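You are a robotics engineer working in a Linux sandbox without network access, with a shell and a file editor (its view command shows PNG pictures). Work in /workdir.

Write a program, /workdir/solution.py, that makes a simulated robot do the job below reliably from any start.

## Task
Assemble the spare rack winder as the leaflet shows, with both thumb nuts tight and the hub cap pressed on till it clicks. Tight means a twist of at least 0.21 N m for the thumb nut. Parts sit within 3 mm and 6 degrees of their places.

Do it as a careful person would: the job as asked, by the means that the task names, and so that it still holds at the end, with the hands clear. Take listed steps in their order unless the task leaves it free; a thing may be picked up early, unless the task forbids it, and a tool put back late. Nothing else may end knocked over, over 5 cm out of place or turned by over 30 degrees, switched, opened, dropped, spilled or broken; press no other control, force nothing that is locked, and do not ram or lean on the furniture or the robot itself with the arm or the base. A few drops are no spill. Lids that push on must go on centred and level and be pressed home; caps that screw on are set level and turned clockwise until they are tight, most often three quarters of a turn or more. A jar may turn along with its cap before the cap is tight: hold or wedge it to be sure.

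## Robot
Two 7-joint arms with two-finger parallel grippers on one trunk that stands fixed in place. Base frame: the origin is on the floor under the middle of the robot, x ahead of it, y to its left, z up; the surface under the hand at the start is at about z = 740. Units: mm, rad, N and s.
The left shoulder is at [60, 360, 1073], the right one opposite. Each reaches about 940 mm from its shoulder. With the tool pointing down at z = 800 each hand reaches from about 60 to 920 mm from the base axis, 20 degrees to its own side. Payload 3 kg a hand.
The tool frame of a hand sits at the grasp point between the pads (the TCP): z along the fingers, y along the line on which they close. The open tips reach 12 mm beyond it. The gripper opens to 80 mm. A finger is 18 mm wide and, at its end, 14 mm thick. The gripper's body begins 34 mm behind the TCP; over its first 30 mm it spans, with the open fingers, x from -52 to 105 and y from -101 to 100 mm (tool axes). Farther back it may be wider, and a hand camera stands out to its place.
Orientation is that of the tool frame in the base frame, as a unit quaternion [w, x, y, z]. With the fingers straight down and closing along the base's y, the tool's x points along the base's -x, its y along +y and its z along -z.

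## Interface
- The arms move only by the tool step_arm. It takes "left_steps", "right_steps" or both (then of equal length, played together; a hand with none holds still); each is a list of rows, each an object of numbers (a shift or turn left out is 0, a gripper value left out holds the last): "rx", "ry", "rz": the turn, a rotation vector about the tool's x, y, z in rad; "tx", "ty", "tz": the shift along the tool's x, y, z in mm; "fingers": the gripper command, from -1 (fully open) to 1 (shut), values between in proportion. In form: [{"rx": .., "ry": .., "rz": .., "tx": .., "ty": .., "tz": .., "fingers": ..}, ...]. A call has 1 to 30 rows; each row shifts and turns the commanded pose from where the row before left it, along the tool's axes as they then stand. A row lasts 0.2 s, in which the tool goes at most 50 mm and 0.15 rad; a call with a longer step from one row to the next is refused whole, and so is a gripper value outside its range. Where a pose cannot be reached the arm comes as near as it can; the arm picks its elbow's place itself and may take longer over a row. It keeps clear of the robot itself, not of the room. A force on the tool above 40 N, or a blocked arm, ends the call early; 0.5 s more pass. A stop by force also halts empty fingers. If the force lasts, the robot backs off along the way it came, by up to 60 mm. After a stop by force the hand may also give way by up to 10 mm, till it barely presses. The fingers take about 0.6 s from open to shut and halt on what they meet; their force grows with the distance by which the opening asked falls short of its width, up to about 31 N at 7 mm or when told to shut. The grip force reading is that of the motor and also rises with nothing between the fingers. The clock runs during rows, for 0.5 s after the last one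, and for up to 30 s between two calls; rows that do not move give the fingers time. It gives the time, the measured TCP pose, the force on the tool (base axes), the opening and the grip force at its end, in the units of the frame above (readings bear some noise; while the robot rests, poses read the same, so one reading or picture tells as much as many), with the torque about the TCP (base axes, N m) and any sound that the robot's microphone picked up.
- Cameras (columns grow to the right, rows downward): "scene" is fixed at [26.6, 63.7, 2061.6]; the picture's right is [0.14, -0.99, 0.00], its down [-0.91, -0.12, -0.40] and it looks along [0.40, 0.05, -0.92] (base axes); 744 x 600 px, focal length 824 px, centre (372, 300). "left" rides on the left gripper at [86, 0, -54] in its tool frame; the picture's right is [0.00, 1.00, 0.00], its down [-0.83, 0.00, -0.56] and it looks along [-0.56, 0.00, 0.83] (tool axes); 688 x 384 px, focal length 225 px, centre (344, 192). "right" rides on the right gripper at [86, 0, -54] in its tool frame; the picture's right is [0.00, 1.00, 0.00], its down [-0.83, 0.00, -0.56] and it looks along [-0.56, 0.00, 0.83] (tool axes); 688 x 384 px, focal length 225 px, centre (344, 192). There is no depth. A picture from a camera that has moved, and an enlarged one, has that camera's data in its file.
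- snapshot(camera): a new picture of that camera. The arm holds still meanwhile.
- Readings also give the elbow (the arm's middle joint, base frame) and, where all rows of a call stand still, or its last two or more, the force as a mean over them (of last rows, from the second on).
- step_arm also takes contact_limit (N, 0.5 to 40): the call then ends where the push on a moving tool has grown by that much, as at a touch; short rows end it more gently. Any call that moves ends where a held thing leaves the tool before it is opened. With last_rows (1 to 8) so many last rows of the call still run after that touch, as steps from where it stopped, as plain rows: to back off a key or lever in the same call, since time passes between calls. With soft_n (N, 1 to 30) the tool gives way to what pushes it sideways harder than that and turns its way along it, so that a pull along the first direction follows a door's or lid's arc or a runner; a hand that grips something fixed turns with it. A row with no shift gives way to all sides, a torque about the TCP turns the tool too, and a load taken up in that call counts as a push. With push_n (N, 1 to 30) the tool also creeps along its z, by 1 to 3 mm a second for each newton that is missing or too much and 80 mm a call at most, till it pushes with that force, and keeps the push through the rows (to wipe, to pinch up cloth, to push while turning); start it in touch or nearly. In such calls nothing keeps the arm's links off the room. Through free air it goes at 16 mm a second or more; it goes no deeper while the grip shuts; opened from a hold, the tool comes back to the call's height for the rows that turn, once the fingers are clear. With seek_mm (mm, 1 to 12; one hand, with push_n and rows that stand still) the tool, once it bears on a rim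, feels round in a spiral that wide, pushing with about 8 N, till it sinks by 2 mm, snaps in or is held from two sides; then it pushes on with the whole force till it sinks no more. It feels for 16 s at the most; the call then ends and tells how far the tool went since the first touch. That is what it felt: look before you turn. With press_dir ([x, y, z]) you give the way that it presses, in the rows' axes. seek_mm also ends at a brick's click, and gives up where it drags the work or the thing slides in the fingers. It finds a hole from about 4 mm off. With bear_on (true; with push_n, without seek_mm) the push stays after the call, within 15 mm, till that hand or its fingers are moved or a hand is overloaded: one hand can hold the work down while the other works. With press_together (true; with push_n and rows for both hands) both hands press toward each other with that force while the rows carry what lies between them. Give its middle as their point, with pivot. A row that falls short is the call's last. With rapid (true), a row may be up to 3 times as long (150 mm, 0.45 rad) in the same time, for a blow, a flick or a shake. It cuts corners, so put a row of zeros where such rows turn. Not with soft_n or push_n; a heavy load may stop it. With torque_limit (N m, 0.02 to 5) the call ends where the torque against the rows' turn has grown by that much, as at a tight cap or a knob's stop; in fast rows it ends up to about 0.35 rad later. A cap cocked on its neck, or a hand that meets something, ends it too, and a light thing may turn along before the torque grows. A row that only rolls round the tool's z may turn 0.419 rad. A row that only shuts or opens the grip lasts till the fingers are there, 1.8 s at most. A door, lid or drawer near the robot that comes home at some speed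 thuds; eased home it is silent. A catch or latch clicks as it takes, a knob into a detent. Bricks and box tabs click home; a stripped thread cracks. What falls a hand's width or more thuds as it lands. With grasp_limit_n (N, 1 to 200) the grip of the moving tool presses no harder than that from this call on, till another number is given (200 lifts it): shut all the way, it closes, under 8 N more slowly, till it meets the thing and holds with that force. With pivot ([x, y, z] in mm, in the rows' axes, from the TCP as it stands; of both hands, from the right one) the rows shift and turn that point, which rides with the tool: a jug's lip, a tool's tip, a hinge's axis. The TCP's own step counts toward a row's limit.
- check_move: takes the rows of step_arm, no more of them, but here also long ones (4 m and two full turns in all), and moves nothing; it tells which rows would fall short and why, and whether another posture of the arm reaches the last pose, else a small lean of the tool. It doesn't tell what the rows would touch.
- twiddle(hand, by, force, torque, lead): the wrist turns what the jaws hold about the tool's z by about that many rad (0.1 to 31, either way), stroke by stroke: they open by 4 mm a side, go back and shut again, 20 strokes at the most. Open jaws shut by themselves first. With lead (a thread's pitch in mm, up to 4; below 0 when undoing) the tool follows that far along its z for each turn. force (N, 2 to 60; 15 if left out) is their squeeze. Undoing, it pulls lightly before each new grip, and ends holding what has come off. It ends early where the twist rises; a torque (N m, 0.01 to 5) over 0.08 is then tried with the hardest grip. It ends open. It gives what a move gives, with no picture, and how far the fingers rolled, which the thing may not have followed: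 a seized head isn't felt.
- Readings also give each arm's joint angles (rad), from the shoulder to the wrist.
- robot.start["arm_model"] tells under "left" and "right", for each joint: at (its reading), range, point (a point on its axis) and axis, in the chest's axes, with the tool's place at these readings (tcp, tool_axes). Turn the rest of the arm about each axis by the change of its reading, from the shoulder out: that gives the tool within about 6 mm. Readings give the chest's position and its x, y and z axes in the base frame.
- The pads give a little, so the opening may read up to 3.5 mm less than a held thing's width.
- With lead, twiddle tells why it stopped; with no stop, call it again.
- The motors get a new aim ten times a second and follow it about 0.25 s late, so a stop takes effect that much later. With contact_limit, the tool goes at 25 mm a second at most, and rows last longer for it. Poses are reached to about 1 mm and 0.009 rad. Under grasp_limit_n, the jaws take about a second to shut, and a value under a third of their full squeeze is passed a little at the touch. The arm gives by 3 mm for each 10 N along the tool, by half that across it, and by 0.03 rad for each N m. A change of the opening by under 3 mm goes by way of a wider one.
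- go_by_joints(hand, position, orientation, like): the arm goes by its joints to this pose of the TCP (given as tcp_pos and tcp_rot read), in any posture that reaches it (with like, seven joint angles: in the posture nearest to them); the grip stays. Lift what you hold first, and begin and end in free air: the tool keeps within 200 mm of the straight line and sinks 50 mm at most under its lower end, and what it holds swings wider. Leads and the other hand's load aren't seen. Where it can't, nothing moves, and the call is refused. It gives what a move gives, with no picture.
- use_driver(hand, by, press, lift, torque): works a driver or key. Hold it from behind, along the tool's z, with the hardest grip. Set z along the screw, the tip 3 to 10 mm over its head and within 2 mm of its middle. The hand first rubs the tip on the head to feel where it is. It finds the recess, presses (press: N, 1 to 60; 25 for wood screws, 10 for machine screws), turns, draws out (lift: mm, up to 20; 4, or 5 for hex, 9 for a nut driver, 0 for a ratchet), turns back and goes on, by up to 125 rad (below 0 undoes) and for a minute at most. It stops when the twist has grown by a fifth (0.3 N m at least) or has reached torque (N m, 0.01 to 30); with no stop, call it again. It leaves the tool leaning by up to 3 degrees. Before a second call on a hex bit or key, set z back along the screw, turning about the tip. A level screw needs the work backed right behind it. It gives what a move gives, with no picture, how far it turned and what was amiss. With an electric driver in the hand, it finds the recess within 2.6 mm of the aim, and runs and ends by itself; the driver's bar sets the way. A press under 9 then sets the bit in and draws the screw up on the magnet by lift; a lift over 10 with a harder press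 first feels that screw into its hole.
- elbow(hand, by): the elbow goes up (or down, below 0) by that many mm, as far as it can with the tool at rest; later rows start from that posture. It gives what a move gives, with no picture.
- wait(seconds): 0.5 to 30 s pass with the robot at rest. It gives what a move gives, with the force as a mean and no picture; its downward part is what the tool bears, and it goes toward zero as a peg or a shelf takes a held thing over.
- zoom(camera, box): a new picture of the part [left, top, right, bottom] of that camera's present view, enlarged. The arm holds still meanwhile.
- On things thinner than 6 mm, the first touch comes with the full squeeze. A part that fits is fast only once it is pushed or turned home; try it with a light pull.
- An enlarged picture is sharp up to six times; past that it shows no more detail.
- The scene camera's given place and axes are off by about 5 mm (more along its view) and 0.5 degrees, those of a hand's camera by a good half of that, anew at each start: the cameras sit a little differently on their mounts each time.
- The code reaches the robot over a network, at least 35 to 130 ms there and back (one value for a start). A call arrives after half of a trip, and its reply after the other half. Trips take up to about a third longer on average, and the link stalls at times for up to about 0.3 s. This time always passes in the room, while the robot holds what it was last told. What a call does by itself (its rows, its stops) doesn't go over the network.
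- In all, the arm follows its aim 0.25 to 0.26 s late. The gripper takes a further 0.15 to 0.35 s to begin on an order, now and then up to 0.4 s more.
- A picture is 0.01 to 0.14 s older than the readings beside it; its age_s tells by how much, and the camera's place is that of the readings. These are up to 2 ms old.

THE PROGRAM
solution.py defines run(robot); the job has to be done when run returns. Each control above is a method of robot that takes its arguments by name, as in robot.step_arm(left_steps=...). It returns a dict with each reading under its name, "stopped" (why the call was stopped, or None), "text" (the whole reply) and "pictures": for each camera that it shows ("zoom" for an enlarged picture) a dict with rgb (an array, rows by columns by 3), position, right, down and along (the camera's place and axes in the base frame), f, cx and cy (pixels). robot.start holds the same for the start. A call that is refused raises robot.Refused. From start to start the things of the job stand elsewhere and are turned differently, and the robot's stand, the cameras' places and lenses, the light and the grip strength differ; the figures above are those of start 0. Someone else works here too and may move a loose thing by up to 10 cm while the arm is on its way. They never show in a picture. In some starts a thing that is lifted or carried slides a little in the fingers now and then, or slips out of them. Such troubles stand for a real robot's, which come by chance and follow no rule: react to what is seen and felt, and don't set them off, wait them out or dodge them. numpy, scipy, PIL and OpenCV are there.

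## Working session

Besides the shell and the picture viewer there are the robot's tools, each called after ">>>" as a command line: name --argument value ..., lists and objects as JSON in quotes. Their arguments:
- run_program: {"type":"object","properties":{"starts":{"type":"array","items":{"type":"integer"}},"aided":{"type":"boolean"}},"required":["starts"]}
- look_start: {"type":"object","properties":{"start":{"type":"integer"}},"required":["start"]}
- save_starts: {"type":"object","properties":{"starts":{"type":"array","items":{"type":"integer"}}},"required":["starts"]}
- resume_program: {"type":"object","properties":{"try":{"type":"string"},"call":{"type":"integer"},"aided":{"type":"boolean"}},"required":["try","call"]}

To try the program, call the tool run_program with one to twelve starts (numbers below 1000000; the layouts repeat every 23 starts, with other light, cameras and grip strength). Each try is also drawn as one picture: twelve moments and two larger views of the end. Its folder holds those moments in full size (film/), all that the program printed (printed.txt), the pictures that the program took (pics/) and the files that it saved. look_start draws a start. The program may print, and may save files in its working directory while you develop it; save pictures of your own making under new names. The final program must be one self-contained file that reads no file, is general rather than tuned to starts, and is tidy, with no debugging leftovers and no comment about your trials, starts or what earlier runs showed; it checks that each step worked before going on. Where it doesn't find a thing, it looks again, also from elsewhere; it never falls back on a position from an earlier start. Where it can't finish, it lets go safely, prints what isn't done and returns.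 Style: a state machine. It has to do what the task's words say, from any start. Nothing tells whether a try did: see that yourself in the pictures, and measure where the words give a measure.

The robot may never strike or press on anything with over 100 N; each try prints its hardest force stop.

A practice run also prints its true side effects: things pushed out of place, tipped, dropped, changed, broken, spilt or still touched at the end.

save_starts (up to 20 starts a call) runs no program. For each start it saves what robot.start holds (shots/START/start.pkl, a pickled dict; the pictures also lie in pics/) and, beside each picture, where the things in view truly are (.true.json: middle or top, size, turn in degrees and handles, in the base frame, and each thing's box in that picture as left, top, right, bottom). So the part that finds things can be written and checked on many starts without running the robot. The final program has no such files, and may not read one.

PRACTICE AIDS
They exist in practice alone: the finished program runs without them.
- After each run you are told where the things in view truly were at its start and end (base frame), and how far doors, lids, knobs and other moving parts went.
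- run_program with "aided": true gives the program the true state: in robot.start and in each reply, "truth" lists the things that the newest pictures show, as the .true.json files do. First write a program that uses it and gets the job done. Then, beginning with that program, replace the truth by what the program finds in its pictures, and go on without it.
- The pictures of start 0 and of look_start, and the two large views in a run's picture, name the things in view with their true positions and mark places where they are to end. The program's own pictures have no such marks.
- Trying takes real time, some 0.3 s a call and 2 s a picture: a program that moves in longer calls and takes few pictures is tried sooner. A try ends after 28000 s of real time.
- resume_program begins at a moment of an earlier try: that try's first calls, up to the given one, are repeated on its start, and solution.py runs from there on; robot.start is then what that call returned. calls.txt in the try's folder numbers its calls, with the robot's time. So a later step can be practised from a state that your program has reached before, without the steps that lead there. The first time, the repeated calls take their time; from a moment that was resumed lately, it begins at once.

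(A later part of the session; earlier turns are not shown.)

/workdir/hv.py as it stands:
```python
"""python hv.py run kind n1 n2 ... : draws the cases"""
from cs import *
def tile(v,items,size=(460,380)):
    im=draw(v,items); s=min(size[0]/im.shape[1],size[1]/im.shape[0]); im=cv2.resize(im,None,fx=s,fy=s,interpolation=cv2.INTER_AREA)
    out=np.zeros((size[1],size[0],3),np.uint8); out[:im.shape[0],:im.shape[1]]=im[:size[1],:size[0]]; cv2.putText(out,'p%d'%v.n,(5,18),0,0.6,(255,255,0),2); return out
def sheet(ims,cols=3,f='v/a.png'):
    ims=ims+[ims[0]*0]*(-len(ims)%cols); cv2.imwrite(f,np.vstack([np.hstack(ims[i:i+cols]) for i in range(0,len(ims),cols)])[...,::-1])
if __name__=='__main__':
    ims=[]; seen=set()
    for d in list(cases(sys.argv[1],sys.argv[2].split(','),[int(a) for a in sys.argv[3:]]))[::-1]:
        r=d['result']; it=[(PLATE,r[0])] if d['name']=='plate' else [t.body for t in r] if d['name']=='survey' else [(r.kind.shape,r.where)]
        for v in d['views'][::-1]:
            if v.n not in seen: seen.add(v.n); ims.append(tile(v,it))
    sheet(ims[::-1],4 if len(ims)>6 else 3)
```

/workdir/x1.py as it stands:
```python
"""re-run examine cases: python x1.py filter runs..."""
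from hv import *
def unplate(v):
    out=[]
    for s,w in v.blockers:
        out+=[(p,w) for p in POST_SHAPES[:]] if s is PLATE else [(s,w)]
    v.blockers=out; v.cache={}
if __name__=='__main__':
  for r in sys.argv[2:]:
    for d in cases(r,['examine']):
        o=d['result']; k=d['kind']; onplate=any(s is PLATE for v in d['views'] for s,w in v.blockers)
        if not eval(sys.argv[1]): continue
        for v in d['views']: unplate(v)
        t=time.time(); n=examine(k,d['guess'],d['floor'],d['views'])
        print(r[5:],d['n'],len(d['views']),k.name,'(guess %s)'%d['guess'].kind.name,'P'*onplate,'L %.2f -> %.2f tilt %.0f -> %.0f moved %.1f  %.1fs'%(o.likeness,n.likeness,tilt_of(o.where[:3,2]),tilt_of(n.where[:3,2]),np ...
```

>>> run_program --starts '[300,301,303,307,308,309,313,316,317,320,321,329]'

```text
start 300: the program ran to its end; ended at 1093 s after 663 calls; force stops 0; side effects: none; picture: runs/029_start300/film.png
truly, at the start (base frame, mm): wire drum middle [426.0, 211.0, 747.0], turned 41.0 degrees; wire drum middle [743.0, 91.0, 747.0], turned -104.0 degrees; large gear middle [865.0, 330.0, 749.0], turned -19.0 degrees; ratchet wheel middle [494.0, 33.0, 753.0], turned 166.0 degrees; small gear middle [577.0, 207.0, 759.0], turned -5.0 degrees; pawl middle [391.0, 386.0, 750.0], turned 36.0 degrees; spacer sleeve middle [380.0, -226.0, 764.0], turned -119.0 degrees; spacer sleeve middle [835.0, -302.0, 764.0], turned -142.0 degrees; cover plate middle [713.0, -240.0, 761.0], turned -90.0 degrees; crank handle middle [756.0, -120.0, 755.0], turned 148.0 degrees; thumb nut middle [444.0, -241.0, 747.0], turned -98.0 degrees; thumb nut middle [516.0, 89.0, 747.0], turned 17.0 degrees; hub cap middle [579.0, -344.0, 757.0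], turned 46.0 degrees; beige parts board middle [643.0, -240.0, 755.0], turned -90.0 degrees; winder wall plate middle [618.0, 20.0, 792.0], turned -90.0 degrees; green parts board middle [631.0, 274.0, 744.0], turned -91.0 degrees
truly, at the end (base frame, mm): wire drum middle [621.0, 39.0, 755.0], turned 24.0 degrees; wire drum middle [620.0, 40.0, 769.0], turned -164.0 degrees; large gear middle [620.0, 40.0, 785.0], turned -41.0 degrees; ratchet wheel middle [620.0, -5.0, 761.0], turned 150.0 degrees; small gear middle [620.0, -5.0, 784.0], turned -30.0 degrees; pawl middle [592.0, -20.0, 758.0], turned -111.0 degrees; spacer sleeve middle [622.0, 92.0, 772.0], turned -81.0 degrees; spacer sleeve middle [618.0, -52.0, 772.0], turned -95.0 degrees; cover plate middle [620.0, 19.0, 799.0], turned -92.0 degrees; crank handle middle [644.0, -37.0, 837.0], turned -51.0 degrees; thumb nut middle [618.0, -52.0, 811.0], turned -95.0 degrees; thumb nut middle [622.0, 92.0, 811.0], turned -14.0 degrees; hub cap middle [620.0, -5.0, 842.0], turned 72.0 degrees; red t-shirt middle [690.0, 524.0, 776.0]; yellow t-shirt middle [706.0, -484.0, 776.0]; blue wash tub middle [698.0, -488.0, 762.0], turned 90.0 degrees
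In place: ratchet wheel on the shaft.
In place: pawl on the pin.
In place: wire drum on the axle.
In place: wire drum on the axle.
In place: large gear on the axle.
In place: small gear on the shaft.
In place: spacer sleeve on the left stud.
In place: spacer sleeve on the right stud.
In place: pawl on the pin.
In place: cover plate on the sleeves.
In place: thumb nut on the left stud.
In place: thumb nut on the right stud.
In place: crank handle on the shaft.
In place: hub cap on the shaft.
In place: crank handle on the shaft.
In place: pawl on the pin.

start 301: the program ran to its end; ended at 994 s after 629 calls; force stops 0; side effects: none; picture: runs/029_start301/film.png
truly, at the start (base frame, mm): wire drum middle [527.0, 287.0, 754.0], turned -46.0 degrees; wire drum middle [406.0, 176.0, 747.0], turned -83.0 degrees; large gear middle [756.0, 298.0, 758.0], turned 134.0 degrees; ratchet wheel middle [652.0, 111.0, 762.0], turned -20.0 degrees; small gear middle [552.0, 214.0, 759.0], turned 153.0 degrees; pawl middle [520.0, -77.0, 750.0], turned -46.0 degrees; spacer sleeve middle [723.0, -402.0, 773.0], turned 116.0 degrees; spacer sleeve middle [479.0, -368.0, 764.0], turned 11.0 degrees; cover plate middle [713.0, -290.0, 761.0], turned -90.0 degrees; crank handle middle [522.0, -291.0, 754.0], turned 5.0 degrees; thumb nut middle [731.0, 40.0, 747.0], turned 145.0 degrees; thumb nut middle [823.0, -288.0, 747.0], turned 163.0 degrees; hub cap middle [545.0, -237.0, 757.0], turned -11.0 degrees; beige parts board middle [643.0, -290.0, 755.0], turned -90.0 degrees; green parts board middle [643.0, 230.0, 744.0], turned -90.0 degrees; yellow t-shirt middle [706.0, -534.0, 776.0]
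truly, at the end (base frame, mm): wire drum middle [616.0, -12.0, 755.0], turned -119.0 degrees; wire drum middle [615.0, -12.0, 769.0], turned -103.0 degrees; large gear middle [615.0, -12.0, 785.0], turned 37.0 degrees; ratchet wheel middle [614.0, -57.0, 761.0], turned -30.0 degrees; small gear middle [614.0, -57.0, 784.0], turned 134.0 degrees; pawl middle [588.0, -71.0, 758.0], turned -111.0 degrees; spacer sleeve middle [614.0, -104.0, 772.0], turned -42.0 degrees; spacer sleeve middle [617.0, 40.0, 772.0], turned 55.0 degrees; cover plate middle [615.0, -32.0, 799.0], turned -92.0 degrees; crank handle middle [639.0, -89.0, 837.0], turned -52.0 degrees; thumb nut middle [617.0, 40.0, 811.0], turned 129.0 degrees; thumb nut middle [613.0, -104.0, 811.0], turned 163.0 degrees; hub cap middle [614.0, -57.0, 842.0], turned 0.0 degrees; red t-shirt middle [690.0, 474.0, 776.0]; yellow t-shirt middle [706.0, -534.0, 776.0]; blue wash tub middle [698.0, -538.0, 762.0], turned 90.0 degrees
In place: ratchet wheel on the shaft.
In place: pawl on the pin.
In place: wire drum on the axle.
In place: wire drum on the axle.
In place: large gear on the axle.
In place: small gear on the shaft.
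In place: spacer sleeve on the left stud.
In place: spacer sleeve on the right stud.
In place: pawl on the pin.
In place: cover plate on the sleeves.
In place: thumb nut on the left stud.
In place: thumb nut on the right stud.
In place: crank handle on the shaft.
In place: hub cap on the shaft.
In place: crank handle on the shaft.
In place: pawl on the pin.

start 303: the program ran to its end; ended at 1489 s after 870 calls; force stops 0; side effects: none; picture: runs/029_start303/film.png
truly, at the start (base frame, mm): wire drum middle [521.0, 248.0, 753.0], turned 47.0 degrees; wire drum middle [426.0, 159.0, 747.0], turned -163.0 degrees; large gear middle [668.0, 255.0, 758.0], turned 6.0 degrees; ratchet wheel middle [492.0, 7.0, 753.0], turned -174.0 degrees; small gear middle [761.0, -37.0, 750.0], turned 73.0 degrees; pawl middle [741.0, 226.0, 759.0], turned 151.0 degrees; spacer sleeve middle [490.0, -391.0, 764.0], turned -149.0 degrees; spacer sleeve middle [490.0, -213.0, 764.0], turned -180.0 degrees; cover plate middle [713.0, -290.0, 761.0], turned -90.0 degrees; crank handle middle [719.0, -100.0, 749.0], turned -73.0 degrees; thumb nut middle [501.0, -92.0, 747.0], turned -99.0 degrees; thumb nut middle [453.0, -441.0, 747.0], turned -160.0 degrees; hub cap middle [495.0, -410.0, 750.0], turned -93.0 degrees; green parts board middle [643.0, 230.0, 744.0], turned -90.0 degrees; winder wall plate middle [618.0, -30.0, 792.0], turned -90.0 degrees; beige parts board middle [643.0, -290.0, 755.0], turned -90.0 degrees
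truly, at the end (base frame, mm): wire drum middle [616.0, -7.0, 755.0], turned -11.0 degrees; wire drum middle [616.0, -7.0, 769.0], turned 167.0 degrees; large gear middle [616.0, -7.0, 785.0], turned -19.0 degrees; ratchet wheel middle [616.0, -52.0, 761.0], turned -178.0 degrees; small gear middle [617.0, -52.0, 784.0], turned 89.0 degrees; pawl middle [590.0, -67.0, 758.0], turned -109.0 degrees; spacer sleeve middle [616.0, -99.0, 772.0], turned -139.0 degrees; spacer sleeve middle [616.0, 46.0, 772.0], turned -170.0 degrees; cover plate middle [616.0, -27.0, 799.0], turned -90.0 degrees; crank handle middle [642.0, -83.0, 837.0], turned -50.0 degrees; thumb nut middle [616.0, 45.0, 811.0], turned -90.0 degrees; thumb nut middle [617.0, -99.0, 811.0], turned -159.0 degrees; hub cap middle [617.0, -52.0, 842.0], turned 137.0 degrees; red t-shirt middle [690.0, 474.0, 776.0]; yellow t-shirt middle [706.0, -534.0, 776.0]; blue wash tub middle [698.0, -538.0, 762.0], turned 90.0 degrees
In place: ratchet wheel on the shaft.
carry: the left arm was stopped: stopped in row 11 (left hand): the held thing left the tool; the commanded pose is now the measured one
The pawl has slipped out of the fingers.
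In place: pawl on the pin.
The wire drum does not show under the hand.
The wire drum is not where it seemed to be.
In place: wire drum on the axle.
In place: wire drum on the axle.
In place: large gear on the axle.
carry: the small gear is no longer in the fingers
The small gear has slipped out of the fingers.
recover: the right arm was stopped: stopped in row 1 (right hand): the held thing left the tool; the commanded pose is now the measured one
In place: small gear on the shaft.
In place: spacer sleeve on the left stud.
In place: spacer sleeve on the right stud.
In place: pawl on the pin.
In place: cover plate on the sleeves.
carry: the thumb nut is no longer in the fingers
The thumb nut has slipped out of the fingers.
recover: the right arm was stopped: stopped in row 1 (right hand): the held thing left the tool; the commanded pose is now the measured one
In place: thumb nut on the left stud.
In place: thumb nut on the right stud.
carry: the left arm was stopped: stopped in row 9 (left hand): the held thing left the tool; the commanded pose is now the measured one
The crank handle has slipped out of the fingers.
In place: crank handle on the shaft.
In place: hub cap on the shaft.
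In place: crank handle on the shaft.
In place: pawl on the pin.

start 307: the program ran to its end; ended at 1020 s after 661 calls; force stops 0; side effects: none; picture: runs/029_start307/film.png
truly, at the start (base frame, mm): wire drum middle [536.0, 196.0, 756.0], turned -10.0 degrees; wire drum middle [749.0, 189.0, 756.0], turned 12.0 degrees; large gear middle [734.0, 349.0, 758.0], turned 7.0 degrees; ratchet wheel middle [475.0, 94.0, 753.0], turned -144.0 degrees; small gear middle [739.0, -20.0, 750.0], turned -92.0 degrees; pawl middle [551.0, 293.0, 759.0], turned 108.0 degrees; spacer sleeve middle [517.0, -15.0, 764.0], turned 146.0 degrees; spacer sleeve middle [743.0, -61.0, 764.0], turned -169.0 degrees; cover plate middle [713.0, -240.0, 761.0], turned -90.0 degrees; crank handle middle [585.0, -332.0, 758.0], turned -165.0 degrees; thumb nut middle [601.0, -140.0, 756.0], turned 37.0 degrees; thumb nut middle [499.0, 34.0, 747.0], turned 175.0 degrees; hub cap middle [452.0, -164.0, 748.0], turned 30.0 degrees; beige parts board middle [643.0, -240.0, 755.0], turned -90.0 degrees; green parts board middle [643.0, 280.0, 744.0], turned -90.0 degrees; winder wall plate middle [618.0, 20.0, 792.0], turned -90.0 degrees
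truly, at the end (base frame, mm): wire drum middle [624.0, 39.0, 755.0], turned -25.0 degrees; wire drum middle [624.0, 40.0, 769.0], turned -48.0 degrees; large gear middle [624.0, 40.0, 785.0], turned -86.0 degrees; ratchet wheel middle [623.0, -5.0, 761.0], turned -165.0 degrees; small gear middle [623.0, -5.0, 784.0], turned -93.0 degrees; pawl middle [595.0, -19.0, 758.0], turned -111.0 degrees; spacer sleeve middle [626.0, 92.0, 772.0], turned 152.0 degrees; spacer sleeve middle [621.0, -53.0, 772.0], turned -153.0 degrees; cover plate middle [623.0, 20.0, 799.0], turned -92.0 degrees; crank handle middle [647.0, -37.0, 837.0], turned -52.0 degrees; thumb nut middle [621.0, -52.0, 811.0], turned 18.0 degrees; thumb nut middle [626.0, 91.0, 811.0], turned 151.0 degrees; hub cap middle [622.0, -6.0, 842.0], turned 41.0 degrees; red t-shirt middle [690.0, 524.0, 776.0]; yellow t-shirt middle [706.0, -484.0, 776.0]; blue wash tub middle [698.0, -488.0, 762.0], turned 90.0 degrees
In place: ratchet wheel on the shaft.
In place: pawl on the pin.
In place: wire drum on the axle.
In place: wire drum on the axle.
In place: large gear on the axle.
In place: small gear on the shaft.
In place: spacer sleeve on the left stud.
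In place: spacer sleeve on the right stud.
In place: pawl on the pin.
In place: cover plate on the sleeves.
In place: thumb nut on the left stud.
In place: thumb nut on the right stud.
In place: crank handle on the shaft.
In place: hub cap on the shaft.
In place: crank handle on the shaft.
In place: pawl on the pin.

start 308: the program ran to its end; ended at 965 s after 609 calls; force stops 0; side effects: none; picture: runs/029_start308/film.png
truly, at the start (base frame, mm): wire drum middle [513.0, 139.0, 747.0], turned -51.0 degrees; wire drum middle [648.0, 297.0, 756.0], turned 61.0 degrees; large gear middle [793.0, 308.0, 758.0], turned -90.0 degrees; ratchet wheel middle [829.0, 29.0, 753.0], turned -175.0 degrees; small gear middle [628.0, -6.0, 750.0], turned -123.0 degrees; pawl middle [792.0, 190.0, 759.0], turned 159.0 degrees; spacer sleeve middle [664.0, -168.0, 773.0], turned 99.0 degrees; spacer sleeve middle [606.0, -291.0, 764.0], turned -69.0 degrees; cover plate middle [813.0, -290.0, 761.0], turned -90.0 degrees; crank handle middle [612.0, -199.0, 754.0], turned 1.0 degrees; thumb nut middle [755.0, -179.0, 756.0], turned -14.0 degrees; thumb nut middle [613.0, -129.0, 747.0], turned -8.0 degrees; hub cap middle [698.0, -212.0, 757.0], turned -85.0 degrees; green parts board middle [743.0, 230.0, 744.0], turned -90.0 degrees; beige parts board middle [743.0, -290.0, 755.0], turned -90.0 degrees; winder wall plate middle [718.0, -30.0, 792.0], turned -90.0 degrees
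truly, at the end (base frame, mm): wire drum middle [719.0, -9.0, 769.0], turned -69.0 degrees; wire drum middle [719.0, -9.0, 755.0], turned 46.0 degrees; large gear middle [718.0, -9.0, 785.0], turned 124.0 degrees; ratchet wheel middle [718.0, -54.0, 761.0], turned 168.0 degrees; small gear middle [719.0, -54.0, 784.0], turned -137.0 degrees; pawl middle [692.0, -69.0, 758.0], turned -110.0 degrees; spacer sleeve middle [720.0, 43.0, 772.0], turned 143.0 degrees; spacer sleeve middle [717.0, -101.0, 772.0], turned -52.0 degrees; cover plate middle [718.0, -29.0, 799.0], turned -91.0 degrees; crank handle middle [744.0, -85.0, 837.0], turned -51.0 degrees; thumb nut middle [718.0, -101.0, 811.0], turned -27.0 degrees; thumb nut middle [719.0, 43.0, 811.0], turned -30.0 degrees; hub cap middle [718.0, -54.0, 842.0], turned -69.0 degrees
In place: ratchet wheel on the shaft.
In place: pawl on the pin.
In place: wire drum on the axle.
In place: wire drum on the axle.
In place: large gear on the axle.
In place: small gear on the shaft.
In place: spacer sleeve on the left stud.
In place: spacer sleeve on the right stud.
In place: pawl on the pin.
In place: cover plate on the sleeves.
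In place: thumb nut on the left stud.
In place: thumb nut on the right stud.
In place: crank handle on the shaft.
In place: hub cap on the shaft.
In place: crank handle on the shaft.
In place: pawl on the pin.

start 309: the program ran to its end; ended at 1137 s after 697 calls; force stops 0; side effects: none; picture: runs/029_start309/film.png
truly, at the start (base frame, mm): wire drum middle [668.0, 216.0, 756.0], turned 113.0 degrees; wire drum middle [536.0, 201.0, 747.0], turned -135.0 degrees; large gear middle [599.0, 314.0, 749.0], turned -36.0 degrees; ratchet wheel middle [580.0, 55.0, 753.0], turned 150.0 degrees; small gear middle [617.0, 114.0, 750.0], turned 40.0 degrees; pawl middle [805.0, -24.0, 750.0], turned 165.0 degrees; spacer sleeve middle [590.0, -210.0, 764.0], turned 62.0 degrees; spacer sleeve middle [588.0, -368.0, 764.0], turned -151.0 degrees; cover plate middle [813.0, -240.0, 761.0], turned -90.0 degrees; crank handle middle [736.0, -235.0, 758.0], turned 177.0 degrees; thumb nut middle [593.0, -129.0, 747.0], turned 78.0 degrees; thumb nut middle [876.0, -277.0, 747.0], turned -117.0 degrees; hub cap middle [641.0, 20.0, 748.0], turned -44.0 degrees; winder wall plate middle [718.0, 20.0, 792.0], turned -90.0 degrees; green parts board middle [743.0, 280.0, 744.0], turned -90.0 degrees; beige parts board middle [743.0, -240.0, 755.0], turned -90.0 degrees
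truly, at the end (base frame, mm): wire drum middle [718.0, 43.0, 755.0], turned 110.0 degrees; wire drum middle [718.0, 43.0, 769.0], turned -150.0 degrees; large gear middle [718.0, 43.0, 785.0], turned -58.0 degrees; ratchet wheel middle [719.0, -2.0, 761.0], turned 137.0 degrees; small gear middle [718.0, -1.0, 784.0], turned 51.0 degrees; pawl middle [692.0, -17.0, 758.0], turned -111.0 degrees; spacer sleeve middle [719.0, 95.0, 772.0], turned 79.0 degrees; spacer sleeve middle [717.0, -48.0, 772.0], turned -128.0 degrees; cover plate middle [718.0, 22.0, 799.0], turned -90.0 degrees; crank handle middle [743.0, -33.0, 837.0], turned -51.0 degrees; thumb nut middle [719.0, 95.0, 811.0], turned 76.0 degrees; thumb nut middle [718.0, -49.0, 811.0], turned -121.0 degrees; hub cap middle [718.0, -2.0, 842.0], turned -42.0 degrees
In place: ratchet wheel on the shaft.
The pawl does not show under the hand.
The pawl is not where it seemed to be.
In place: pawl on the pin.
In place: wire drum on the axle.
In place: wire drum on the axle.
In place: large gear on the axle.
In place: small gear on the shaft.
In place: spacer sleeve on the left stud.
In place: spacer sleeve on the right stud.
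In place: pawl on the pin.
In place: cover plate on the sleeves.
In place: thumb nut on the left stud.
In place: thumb nut on the right stud.
In place: crank handle on the shaft.
In place: hub cap on the shaft.
In place: crank handle on the shaft.
In place: pawl on the pin.

start 313: the program ran to its end; ended at 908 s after 377 calls; force stops 0; side effects: none; picture: runs/029_start313/film.png
truly, at the start (base frame, mm): wire drum middle [545.0, 274.0, 747.0], turned 25.0 degrees; wire drum middle [563.0, 382.0, 747.0], turned -96.0 degrees; large gear middle [848.0, 374.0, 758.0], turned 101.0 degrees; ratchet wheel middle [686.0, 343.0, 762.0], turned -173.0 degrees; small gear middle [575.0, 144.0, 750.0], turned -144.0 degrees; pawl middle [835.0, 73.0, 750.0], turned 167.0 degrees; spacer sleeve middle [665.0, -162.0, 773.0], turned -40.0 degrees; spacer sleeve middle [675.0, -200.0, 773.0], turned 26.0 degrees; cover plate middle [813.0, -190.0, 761.0], turned -90.0 degrees; crank handle middle [608.0, 53.0, 750.0], turned -58.0 degrees; thumb nut middle [726.0, -236.0, 756.0], turned -26.0 degrees; thumb nut middle [582.0, -79.0, 747.0], turned -100.0 degrees; hub cap middle [822.0, -12.0, 748.0], turned -171.0 degrees; beige parts board middle [743.0, -190.0, 755.0], turned -90.0 degrees; winder wall plate middle [718.0, 70.0, 792.0], turned -90.0 degrees; green parts board middle [743.0, 330.0, 744.0], turned -90.0 degrees
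truly, at the end (base frame, mm): wire drum middle [545.0, 274.0, 747.0], turned 25.0 degrees; wire drum middle [563.0, 382.0, 747.0], turned -96.0 degrees; large gear middle [848.0, 374.0, 758.0], turned 101.0 degrees; ratchet wheel middle [718.0, 46.0, 761.0], turned 167.0 degrees; small gear middle [575.0, 144.0, 750.0], turned -144.0 degrees; pawl middle [725.0, 104.0, 753.0], turned -24.0 degrees; spacer sleeve middle [665.0, -162.0, 773.0], turned -40.0 degrees; spacer sleeve middle [675.0, -200.0, 773.0], turned 26.0 degrees; cover plate middle [813.0, -190.0, 761.0], turned -90.0 degrees; crank handle middle [608.0, 53.0, 750.0], turned -58.0 degrees; thumb nut middle [726.0, -236.0, 756.0], turned -26.0 degrees; thumb nut middle [582.0, -79.0, 747.0], turned -100.0 degrees; hub cap middle [822.0, -12.0, 748.0], turned -171.0 degrees
In place: ratchet wheel on the shaft.
The pawl does not show under the hand.
The pawl is not where it seemed to be.
carry: the left arm was stopped: stopped in row 19 (left hand): the held thing left the tool; the commanded pose is now the measured one
The pawl has slipped out of the fingers.
make_room: there is no way to take the pawl
make_room: there is no way to take the pawl
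make_room: there is no way to take the pawl
make_room: there is no way to take the pawl
make_room: there is no way to take the pawl
make_room: there is no way to take the pawl
make_room: there is no way to take the pawl
make_room: there is no way to take the pawl
make_room: there is no way to take the pawl
make_room: there is no way to take the pawl
make_room: there is no way to take the pawl
make_room: there is no way to take the pawl
make_room: there is no way to take the pawl
make_room: there is no way to take the pawl
make_room: there is no way to take the pawl
make_room: there is no way to take the pawl
make_room: there is no way to take the pawl
make_room: there is no way to take the pawl
make_room: there is no way to take the pawl
make_room: there is no way to take the pawl
make_room: there is no way to take the pawl
make_room: there is no way to take the pawl
make_room: there is no way to take the pawl
make_room: there is no way to take the pawl
make_room: there is no way to take the pawl
make_room: there is no way to take the pawl
make_room: there is no way to take the pawl
Not done: pawl on the pin.
Not done: wire drum on the axle.
Not done: wire drum on the axle.
Not done: large gear on the axle.
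Not done: small gear on the shaft.
Not done: spacer sleeve on the left stud.
Not done: spacer sleeve on the right stud.
Not done: cover plate on the sleeves.
Not done: thumb nut on the left stud.
Not done: thumb nut on the right stud.
Not done: crank handle on the shaft.
Not done: hub cap on the shaft.

start 316: the program ran to its end; ended at 994 s after 620 calls; force stops 0; side effects: none; picture: runs/029_start316/film.png
truly, at the start (base frame, mm): wire drum middle [635.0, 340.0, 756.0], turned -148.0 degrees; wire drum middle [586.0, 133.0, 747.0], turned 58.0 degrees; large gear middle [656.0, 245.0, 758.0], turned 94.0 degrees; ratchet wheel middle [599.0, 55.0, 753.0], turned -24.0 degrees; small gear middle [769.0, 217.0, 759.0], turned 41.0 degrees; pawl middle [535.0, 288.0, 750.0], turned 148.0 degrees; spacer sleeve middle [660.0, -126.0, 773.0], turned -109.0 degrees; spacer sleeve middle [455.0, -219.0, 764.0], turned 133.0 degrees; cover plate middle [813.0, -240.0, 761.0], turned -90.0 degrees; crank handle middle [807.0, 77.0, 750.0], turned -85.0 degrees; thumb nut middle [570.0, -344.0, 747.0], turned -110.0 degrees; thumb nut middle [905.0, -292.0, 747.0], turned -163.0 degrees; hub cap middle [577.0, -60.0, 748.0], turned 135.0 degrees; beige parts board middle [743.0, -240.0, 755.0], turned -90.0 degrees; green parts board middle [743.0, 280.0, 744.0], turned -90.0 degrees; yellow t-shirt middle [806.0, -484.0, 776.0]
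truly, at the end (base frame, mm): wire drum middle [717.0, 41.0, 755.0], turned -163.0 degrees; wire drum middle [716.0, 41.0, 769.0], turned 41.0 degrees; large gear middle [716.0, 40.0, 785.0], turned 79.0 degrees; ratchet wheel middle [716.0, -5.0, 761.0], turned -17.0 degrees; small gear middle [716.0, -4.0, 784.0], turned 23.0 degrees; pawl middle [690.0, -19.0, 758.0], turned -110.0 degrees; spacer sleeve middle [716.0, 92.0, 772.0], turned -127.0 degrees; spacer sleeve middle [716.0, -51.0, 772.0], turned 176.0 degrees; cover plate middle [716.0, 21.0, 799.0], turned -91.0 degrees; crank handle middle [742.0, -35.0, 837.0], turned -50.0 degrees; thumb nut middle [716.0, -51.0, 811.0], turned -100.0 degrees; thumb nut middle [717.0, 93.0, 811.0], turned -140.0 degrees; hub cap middle [716.0, -4.0, 842.0], turned 133.0 degrees
In place: ratchet wheel on the shaft.
In place: pawl on the pin.
In place: wire drum on the axle.
In place: wire drum on the axle.
In place: large gear on the axle.
In place: small gear on the shaft.
In place: spacer sleeve on the left stud.
In place: spacer sleeve on the right stud.
In place: pawl on the pin.
In place: cover plate on the sleeves.
In place: thumb nut on the left stud.
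In place: thumb nut on the right stud.
In place: crank handle on the shaft.
In place: hub cap on the shaft.
In place: crank handle on the shaft.
In place: pawl on the pin.

start 317: the program ran to its end; ended at 1237 s after 789 calls; force stops 0; side effects: none; picture: runs/029_start317/film.png
truly, at the start (base frame, mm): wire drum middle [461.0, 149.0, 747.0], turned 163.0 degrees; wire drum middle [590.0, 329.0, 756.0], turned -93.0 degrees; large gear middle [683.0, 314.0, 758.0], turned -79.0 degrees; ratchet wheel middle [852.0, 339.0, 753.0], turned 26.0 degrees; small gear middle [677.0, 206.0, 759.0], turned 88.0 degrees; pawl middle [444.0, 268.0, 750.0], turned -167.0 degrees; spacer sleeve middle [496.0, -26.0, 764.0], turned -16.0 degrees; spacer sleeve middle [560.0, -206.0, 773.0], turned -92.0 degrees; cover plate middle [713.0, -240.0, 761.0], turned -90.0 degrees; crank handle middle [721.0, -37.0, 750.0], turned -71.0 degrees; thumb nut middle [718.0, 68.0, 747.0], turned 134.0 degrees; thumb nut middle [422.0, -172.0, 747.0], turned -26.0 degrees; hub cap middle [796.0, -283.0, 748.0], turned 105.0 degrees; beige parts board middle [643.0, -240.0, 755.0], turned -90.0 degrees; green parts board middle [643.0, 280.0, 744.0], turned -90.0 degrees; yellow t-shirt middle [706.0, -484.0, 776.0]
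truly, at the end (base frame, mm): wire drum middle [619.0, 41.0, 769.0], turned 122.0 degrees; wire drum middle [619.0, 41.0, 755.0], turned -125.0 degrees; large gear middle [619.0, 41.0, 785.0], turned -109.0 degrees; ratchet wheel middle [618.0, -4.0, 761.0], turned 15.0 degrees; small gear middle [618.0, -4.0, 784.0], turned 151.0 degrees; pawl middle [591.0, -19.0, 758.0], turned -108.0 degrees; spacer sleeve middle [618.0, 93.0, 772.0], turned 6.0 degrees; spacer sleeve middle [617.0, -51.0, 772.0], turned -74.0 degrees; cover plate middle [618.0, 20.0, 799.0], turned -90.0 degrees; crank handle middle [643.0, -36.0, 837.0], turned -51.0 degrees; thumb nut middle [619.0, 93.0, 811.0], turned 114.0 degrees; thumb nut middle [618.0, -51.0, 811.0], turned -68.0 degrees; hub cap middle [618.0, -4.0, 842.0], turned 129.0 degrees; red t-shirt middle [690.0, 524.0, 776.0]; yellow t-shirt middle [706.0, -484.0, 776.0]; blue wash tub middle [698.0, -488.0, 762.0], turned 90.0 degrees
insert: the ratchet wheel is no longer in the fingers
The ratchet wheel has slipped out of the fingers.
In place: ratchet wheel on the shaft.
In place: pawl on the pin.
In place: wire drum on the axle.
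In place: wire drum on the axle.
In place: large gear on the axle.
carry: the small gear is no longer in the fingers
The small gear has slipped out of the fingers.
recover: the left arm was stopped: stopped in row 1 (left hand): the held thing left the tool; the commanded pose is now the measured one
In place: small gear on the shaft.
In place: spacer sleeve on the left stud.
In place: spacer sleeve on the right stud.
In place: pawl on the pin.
In place: cover plate on the sleeves.
In place: thumb nut on the left stud.
carry: the thumb nut is no longer in the fingers
The thumb nut has slipped out of the fingers.
recover: the left arm was stopped: stopped in row 1 (left hand): the held thing left the tool; the commanded pose is now the measured one
In place: thumb nut on the right stud.
In place: crank handle on the shaft.
In place: hub cap on the shaft.
In place: crank handle on the shaft.
In place: pawl on the pin.

start 320: the program ran to its end; ended at 1063 s after 662 calls; force stops 0; side effects: none; picture: runs/029_start320/film.png
truly, at the start (base frame, mm): wire drum middle [502.0, 200.0, 747.0], turned -40.0 degrees; wire drum middle [519.0, 299.0, 747.0], turned 159.0 degrees; large gear middle [750.0, 192.0, 758.0], turned -1.0 degrees; ratchet wheel middle [839.0, 226.0, 762.0], turned -145.0 degrees; small gear middle [772.0, 296.0, 759.0], turned 31.0 degrees; pawl middle [824.0, 50.0, 750.0], turned 114.0 degrees; spacer sleeve middle [583.0, -162.0, 764.0], turned 132.0 degrees; spacer sleeve middle [649.0, -263.0, 773.0], turned 88.0 degrees; cover plate middle [813.0, -240.0, 761.0], turned -90.0 degrees; crank handle middle [852.0, -68.0, 754.0], turned 125.0 degrees; thumb nut middle [672.0, -218.0, 756.0], turned 107.0 degrees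; thumb nut middle [619.0, -307.0, 753.0], turned 82.0 degrees; hub cap middle [763.0, -179.0, 757.0], turned -45.0 degrees; green parts board middle [743.0, 280.0, 744.0], turned -90.0 degrees; winder wall plate middle [718.0, 20.0, 792.0], turned -90.0 degrees; beige parts board middle [743.0, -240.0, 755.0], turned -90.0 degrees
truly, at the end (base frame, mm): wire drum middle [718.0, 42.0, 769.0], turned -52.0 degrees; wire drum middle [718.0, 41.0, 755.0], turned 160.0 degrees; large gear middle [718.0, 42.0, 785.0], turned -11.0 degrees; ratchet wheel middle [718.0, -3.0, 761.0], turned -177.0 degrees; small gear middle [718.0, -3.0, 784.0], turned 16.0 degrees; pawl middle [692.0, -18.0, 758.0], turned -110.0 degrees; spacer sleeve middle [719.0, 94.0, 772.0], turned 147.0 degrees; spacer sleeve middle [718.0, -51.0, 772.0], turned 91.0 degrees; cover plate middle [718.0, 22.0, 799.0], turned -91.0 degrees; crank handle middle [744.0, -34.0, 837.0], turned -50.0 degrees; thumb nut middle [719.0, 93.0, 811.0], turned 84.0 degrees; thumb nut middle [718.0, -51.0, 811.0], turned 14.0 degrees; hub cap middle [718.0, -4.0, 842.0], turned -32.0 degrees
In place: ratchet wheel on the shaft.
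In place: pawl on the pin.
In place: wire drum on the axle.
In place: wire drum on the axle.
In place: large gear on the axle.
In place: small gear on the shaft.
In place: spacer sleeve on the left stud.
In place: spacer sleeve on the right stud.
In place: pawl on the pin.
In place: cover plate on the sleeves.
In place: thumb nut on the left stud.
In place: thumb nut on the right stud.
In place: crank handle on the shaft.
The fingers did not close on the hub cap.
In place: hub cap on the shaft.
In place: crank handle on the shaft.
In place: pawl on the pin.

start 321: the program ran to its end; ended at 1137 s after 692 calls; force stops 0; side effects: none; picture: runs/029_start321/film.png
truly, at the start (base frame, mm): wire drum middle [673.0, 249.0, 756.0], turned 152.0 degrees; wire drum middle [480.0, 153.0, 747.0], turned 160.0 degrees; large gear middle [596.0, 384.0, 758.0], turned 159.0 degrees; ratchet wheel middle [477.0, 67.0, 753.0], turned -125.0 degrees; small gear middle [521.0, 307.0, 754.0], turned -159.0 degrees; pawl middle [776.0, 304.0, 745.0], turned 111.0 degrees; spacer sleeve middle [480.0, 14.0, 764.0], turned -128.0 degrees; spacer sleeve middle [450.0, -179.0, 764.0], turned -23.0 degrees; cover plate middle [713.0, -190.0, 761.0], turned -90.0 degrees; crank handle middle [584.0, -289.0, 758.0], turned 12.0 degrees; thumb nut middle [728.0, 111.0, 747.0], turned 135.0 degrees; thumb nut middle [736.0, 43.0, 747.0], turned 5.0 degrees; hub cap middle [537.0, -201.0, 757.0], turned 14.0 degrees; beige parts board middle [643.0, -190.0, 755.0], turned -90.0 degrees; green parts board middle [643.0, 330.0, 744.0], turned -90.0 degrees; winder wall plate middle [618.0, 70.0, 792.0], turned -90.0 degrees
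truly, at the end (base frame, mm): wire drum middle [613.0, 93.0, 755.0], turned 134.0 degrees; wire drum middle [613.0, 93.0, 769.0], turned 143.0 degrees; large gear middle [613.0, 93.0, 785.0], turned 128.0 degrees; ratchet wheel middle [612.0, 48.0, 761.0], turned -135.0 degrees; small gear middle [612.0, 48.0, 784.0], turned 166.0 degrees; pawl middle [585.0, 34.0, 758.0], turned -110.0 degrees; spacer sleeve middle [614.0, 144.0, 772.0], turned -136.0 degrees; spacer sleeve middle [610.0, 1.0, 772.0], turned 0.0 degrees; cover plate middle [613.0, 73.0, 799.0], turned -91.0 degrees; crank handle middle [636.0, 16.0, 837.0], turned -53.0 degrees; thumb nut middle [614.0, 145.0, 811.0], turned 113.0 degrees; thumb nut middle [611.0, 1.0, 811.0], turned -29.0 degrees; hub cap middle [612.0, 48.0, 842.0], turned 56.0 degrees; red t-shirt middle [690.0, 574.0, 776.0]; yellow t-shirt middle [706.0, -434.0, 776.0]; white wash tub middle [698.0, 578.0, 762.0], turned 90.0 degrees
In place: ratchet wheel on the shaft.
In place: pawl on the pin.
In place: wire drum on the axle.
In place: wire drum on the axle.
In place: large gear on the axle.
The fingers did not close on the small gear.
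In place: small gear on the shaft.
In place: spacer sleeve on the left stud.
In place: spacer sleeve on the right stud.
In place: pawl on the pin.
In place: cover plate on the sleeves.
In place: thumb nut on the left stud.
In place: thumb nut on the right stud.
In place: crank handle on the shaft.
In place: hub cap on the shaft.
In place: crank handle on the shaft.
In place: pawl on the pin.

start 329: the program ran to its end; ended at 1701 s after 1007 calls; force stops 0; side effects: none; picture: runs/029_start329/film.png
truly, at the start (base frame, mm): wire drum middle [750.0, 252.0, 756.0], turned 136.0 degrees; wire drum middle [587.0, 320.0, 747.0], turned 113.0 degrees; large gear middle [918.0, 382.0, 749.0], turned -142.0 degrees; ratchet wheel middle [581.0, 21.0, 753.0], turned 133.0 degrees; small gear middle [602.0, 155.0, 750.0], turned -153.0 degrees; pawl middle [828.0, 182.0, 745.0], turned -3.0 degrees; spacer sleeve middle [831.0, 79.0, 764.0], turned 90.0 degrees; spacer sleeve middle [599.0, -68.0, 764.0], turned 161.0 degrees; cover plate middle [813.0, -190.0, 761.0], turned -90.0 degrees; crank handle middle [619.0, -225.0, 754.0], turned 36.0 degrees; thumb nut middle [674.0, -78.0, 756.0], turned -67.0 degrees; thumb nut middle [775.0, -71.0, 756.0], turned 92.0 degrees; hub cap middle [759.0, -204.0, 757.0], turned -99.0 degrees; beige parts board middle [743.0, -190.0, 755.0], turned -90.0 degrees; green parts board middle [743.0, 330.0, 744.0], turned -90.0 degrees; winder wall plate middle [718.0, 70.0, 792.0], turned -90.0 degrees
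truly, at the end (base frame, mm): wire drum middle [716.0, 91.0, 769.0], turned 123.0 degrees; wire drum middle [716.0, 91.0, 755.0], turned 148.0 degrees; large gear middle [716.0, 91.0, 785.0], turned -163.0 degrees; ratchet wheel middle [717.0, 46.0, 761.0], turned 127.0 degrees; small gear middle [717.0, 46.0, 784.0], turned -161.0 degrees; pawl middle [690.0, 30.0, 758.0], turned -107.0 degrees; spacer sleeve middle [715.0, 143.0, 772.0], turned 148.0 degrees; spacer sleeve middle [717.0, -1.0, 772.0], turned 160.0 degrees; cover plate middle [716.0, 71.0, 799.0], turned -89.0 degrees; crank handle middle [744.0, 16.0, 837.0], turned -48.0 degrees; thumb nut middle [718.0, -1.0, 811.0], turned -87.0 degrees; thumb nut middle [715.0, 143.0, 811.0], turned 40.0 degrees; hub cap middle [717.0, 46.0, 842.0], turned -84.0 degrees
In place: ratchet wheel on the shaft.
The pawl is pushed to where it can be gripped.
The pawl is not where it seemed to be.
The pawl is pushed to where it can be gripped.
The pawl is pushed to where it can be gripped.
The pawl is pushed to where it can be gripped.
The pawl is pushed to where it can be gripped.
The pawl is not where it seemed to be.
carry: the left arm was stopped: stopped in row 9 (left hand): the held thing left the tool; the commanded pose is now the measured one
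The pawl has slipped out of the fingers.
The pawl on the pin does not show.
align: the hand met something on its way down
The pawl has slipped out of the fingers.
In place: pawl on the pin.
In place: wire drum on the axle.
In place: wire drum on the axle.
The large gear is pushed to where it can be gripped.
In place: large gear on the axle.
In place: small gear on the shaft.
In place: spacer sleeve on the left stud.
In place: spacer sleeve on the right stud.
In place: pawl on the pin.
In place: cover plate on the sleeves.
The thumb nut did not go on.
In place: thumb nut on the left stud.
In place: thumb nut on the right stud.
In place: crank handle on the shaft.
In place: hub cap on the shaft.
In place: crank handle on the shaft.
In place: pawl on the pin.
```

```bash
cd /workdir && ls runs/029_start313/pics | grep png | tail -8; cat p4.py; cat cs.py; cat hook_drop.py
```

```text
393_zoom.png
395_zoom.png
402_zoom.png
404_zoom.png
410_zoom.png
412_zoom.png
419_zoom.png
421_zoom.png
from x1 import *
def showplan(job,k=3):
    b=job.bench; t=time.time(); opt=grasps(job.arms,job.thing,b.chart(),b.chart([job.thing])); kind=job.thing.kind
    print('  ',kind.name,job.thing.centre,'tilt %.0f'%tilt_of(job.thing.where[:3,2]),len(opt),'%.1fs'%(time.time()-t),b.free_spots(job.arms,b.chart([job.thing]))[:1])
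    for c,g,p in itertools.islice(plans(job.arms,job.thing,opt,job.step,b),k) if opt else ():
        print('     c%.0f g%.0f h%d lean %d %s tilt %.0f | p%.0f %s hand tilt %.0f z %.0f part tilt %.0f  %.1fs'%(c,g.cost,HOLDS[kind].index(g.hold),g.lean,g.arm.name,tilt_of(-g.tool[:3,2]),p.cost,p.step,tilt_of(-p.tool[:3,2]),p.tool[2,3],tilt_of((p.tool@g.held)[:3,2]),time.time()-t))
if __name__=='__main__':
  for r,n in [('1',113),('1',122),('1',140),('16',132),('16',150),('16',155),('3',81),('3',105),('11',125)]:
    job,st=ck('023_start'+r,n); print(r,n,st)
    if job.thing.kind is K_COVER: job.thing.where=job.thing.where@about(COVER.centre,turn(EX,180))
    showplan(job,2)
"""load the vision cases of a dev run"""
from dev import *
import os,re
_src=open('/workdir/z_dev.py').read()
_keep=dict(print=print)
exec(_src[:_src.index('def case(')].replace('def print(*a)','def _p(*a)').replace('class D:','class DD:'))
np.set_printoptions(precision=2,suppress=True,linewidth=200)
def fill(v,run):
    v.file=picfile(run,v.n); v.rgb=np.array(Image.open(v.file).convert('RGB')); assert tuple(v.size)==v.rgb.shape[1::-1]; return v
_PM={}
def picfile(run,n):
    run=run if run.startswith('runs') else 'runs/'+run
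    if run not in _PM:
        c=[int(l.split()[0]) for l in open(run+'/calls.txt') if l.split()[-1] in('snapshot','zoom')]
        f=sorted(glob.glob(run+'/pics/*.png'),key=lambda f:int(os.path.basename(f).split('_')[0]))
        _PM[run]=dict(zip(c[::-1],f[::-1]))
    return _PM[run][n]
def cases(run,name=None,ns=None):
    run=run if run.startswith('runs') else 'runs/'+run
    for n,k,b in pickle.load(open(run+'/cases.pkl','rb')):
        if (name is None or k in name) and (ns is None or n in ns):
            d=loads(b); d['n']=n; d['name']=k
            for v in d['views']: fill(v,run)
            yield d
def ck(run,n):
    run=run if run.startswith('runs') else 'runs/'+run
    return loads(open(glob.glob('%s/ck%03d_*.bin'%(run,n))[0],'rb').read())
_play = Arm.play
D.rng = None; D.cap = 5800; D.drops = 0
def _dropping(arm, rows, **o):
    job = D.job
    if D.rng is None: D.rng = np.random.default_rng(int(abs(arm.link.robot.start["left_tcp_pos"][0] * 10 + arm.link.robot.start["right_tcp_pos"][1] * 1000)))
    if D.state is State.CARRY and job.holding and len(rows) > 7 and not o and D.rng.random() < 0.33:
        k = max(int(len(rows) * D.rng.uniform(0.4, 1.0)), 3)
        rows = [dict(r) for r in rows[:k]]
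        rows[k - 2].update(fingers_row(arm.opening + 9))
        _play(arm, rows)
        log("    TESTDROP", job.step.kind.name, "row", k, "at", apply(inverse(job.bench.plate) @ arm.tool @ job.grip.held, job.step.kind.shape.centre))
        _play(arm, [fingers_row(0)])
        D.drops += 1
        raise Trouble("test drop")
    return _play(arm, rows, **o)
Arm.play = _dropping
_print = print
def print(*a):
    if "test drop" in str(a[0]) or "slipped out" in str(a[0]) or "left the tool" in str(a[0]): log("  >>", *a)
    else: _print(*a)
```

```bash
cd /workdir && python -c "
from PIL import Image
a=[Image.open('runs/029_start313/pics/%s_zoom.png'%n) for n in (419,421)]
a=[i.resize((int(i.width*600/i.height),600)) for i in a]
o=Image.new('RGB',(sum(i.width for i in a),600)); o.paste(a[0],(0,0)); o.paste(a[1],(a[0].width,0)); o.save('v/a.png')"; cat x1.py | head -30; ls runs | tail -50 | tr '\n' ' '
```

```text
"""re-run examine cases: python x1.py filter runs..."""
from hv import *
def unplate(v):
    out=[]
    for s,w in v.blockers:
        out+=[(p,w) for p in POST_SHAPES[:]] if s is PLATE else [(s,w)]
    v.blockers=out; v.cache={}
if __name__=='__main__':
  for r in sys.argv[2:]:
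    for d in cases(r,['examine']):
        o=d['result']; k=d['kind']; onplate=any(s is PLATE for v in d['views'] for s,w in v.blockers)
        if not eval(sys.argv[1]): continue
        for v in d['views']: unplate(v)
        t=time.time(); n=examine(k,d['guess'],d['floor'],d['views'])
        print(r[5:],d['n'],len(d['views']),k.name,'(guess %s)'%d['guess'].kind.name,'P'*onplate,'L %.2f -> %.2f tilt %.0f -> %.0f moved %.1f  %.1fs'%(o.likeness,n.likeness,tilt_of(o.where[:3,2]),tilt_of(n.where[:3,2]),np.linalg.norm(o.centre-n.centre),time.time()-t),flush=True)
025_start8 025_start9 026_start232 026_start234 026_start236 026_start237 026_start238 026_start239 026_start240 026_start241 026_start242 026_start244 026_start249 026_start252 027_start277 027_start278 027_start280 027_start283 027_start284 027_start285 027_start286 027_start290 027_start293 027_start294 027_start297 027_start298 028_start299 028_start302 028_start304 028_start305 028_start306 028_start310 028_start311 028_start312 028_start314 028_start315 028_start318 028_start319 029_start300 029_start301 029_start303 029_start307 029_start308 029_start309 029_start313 029_start316 029_start317 029_start320 029_start321 029_start329 
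```

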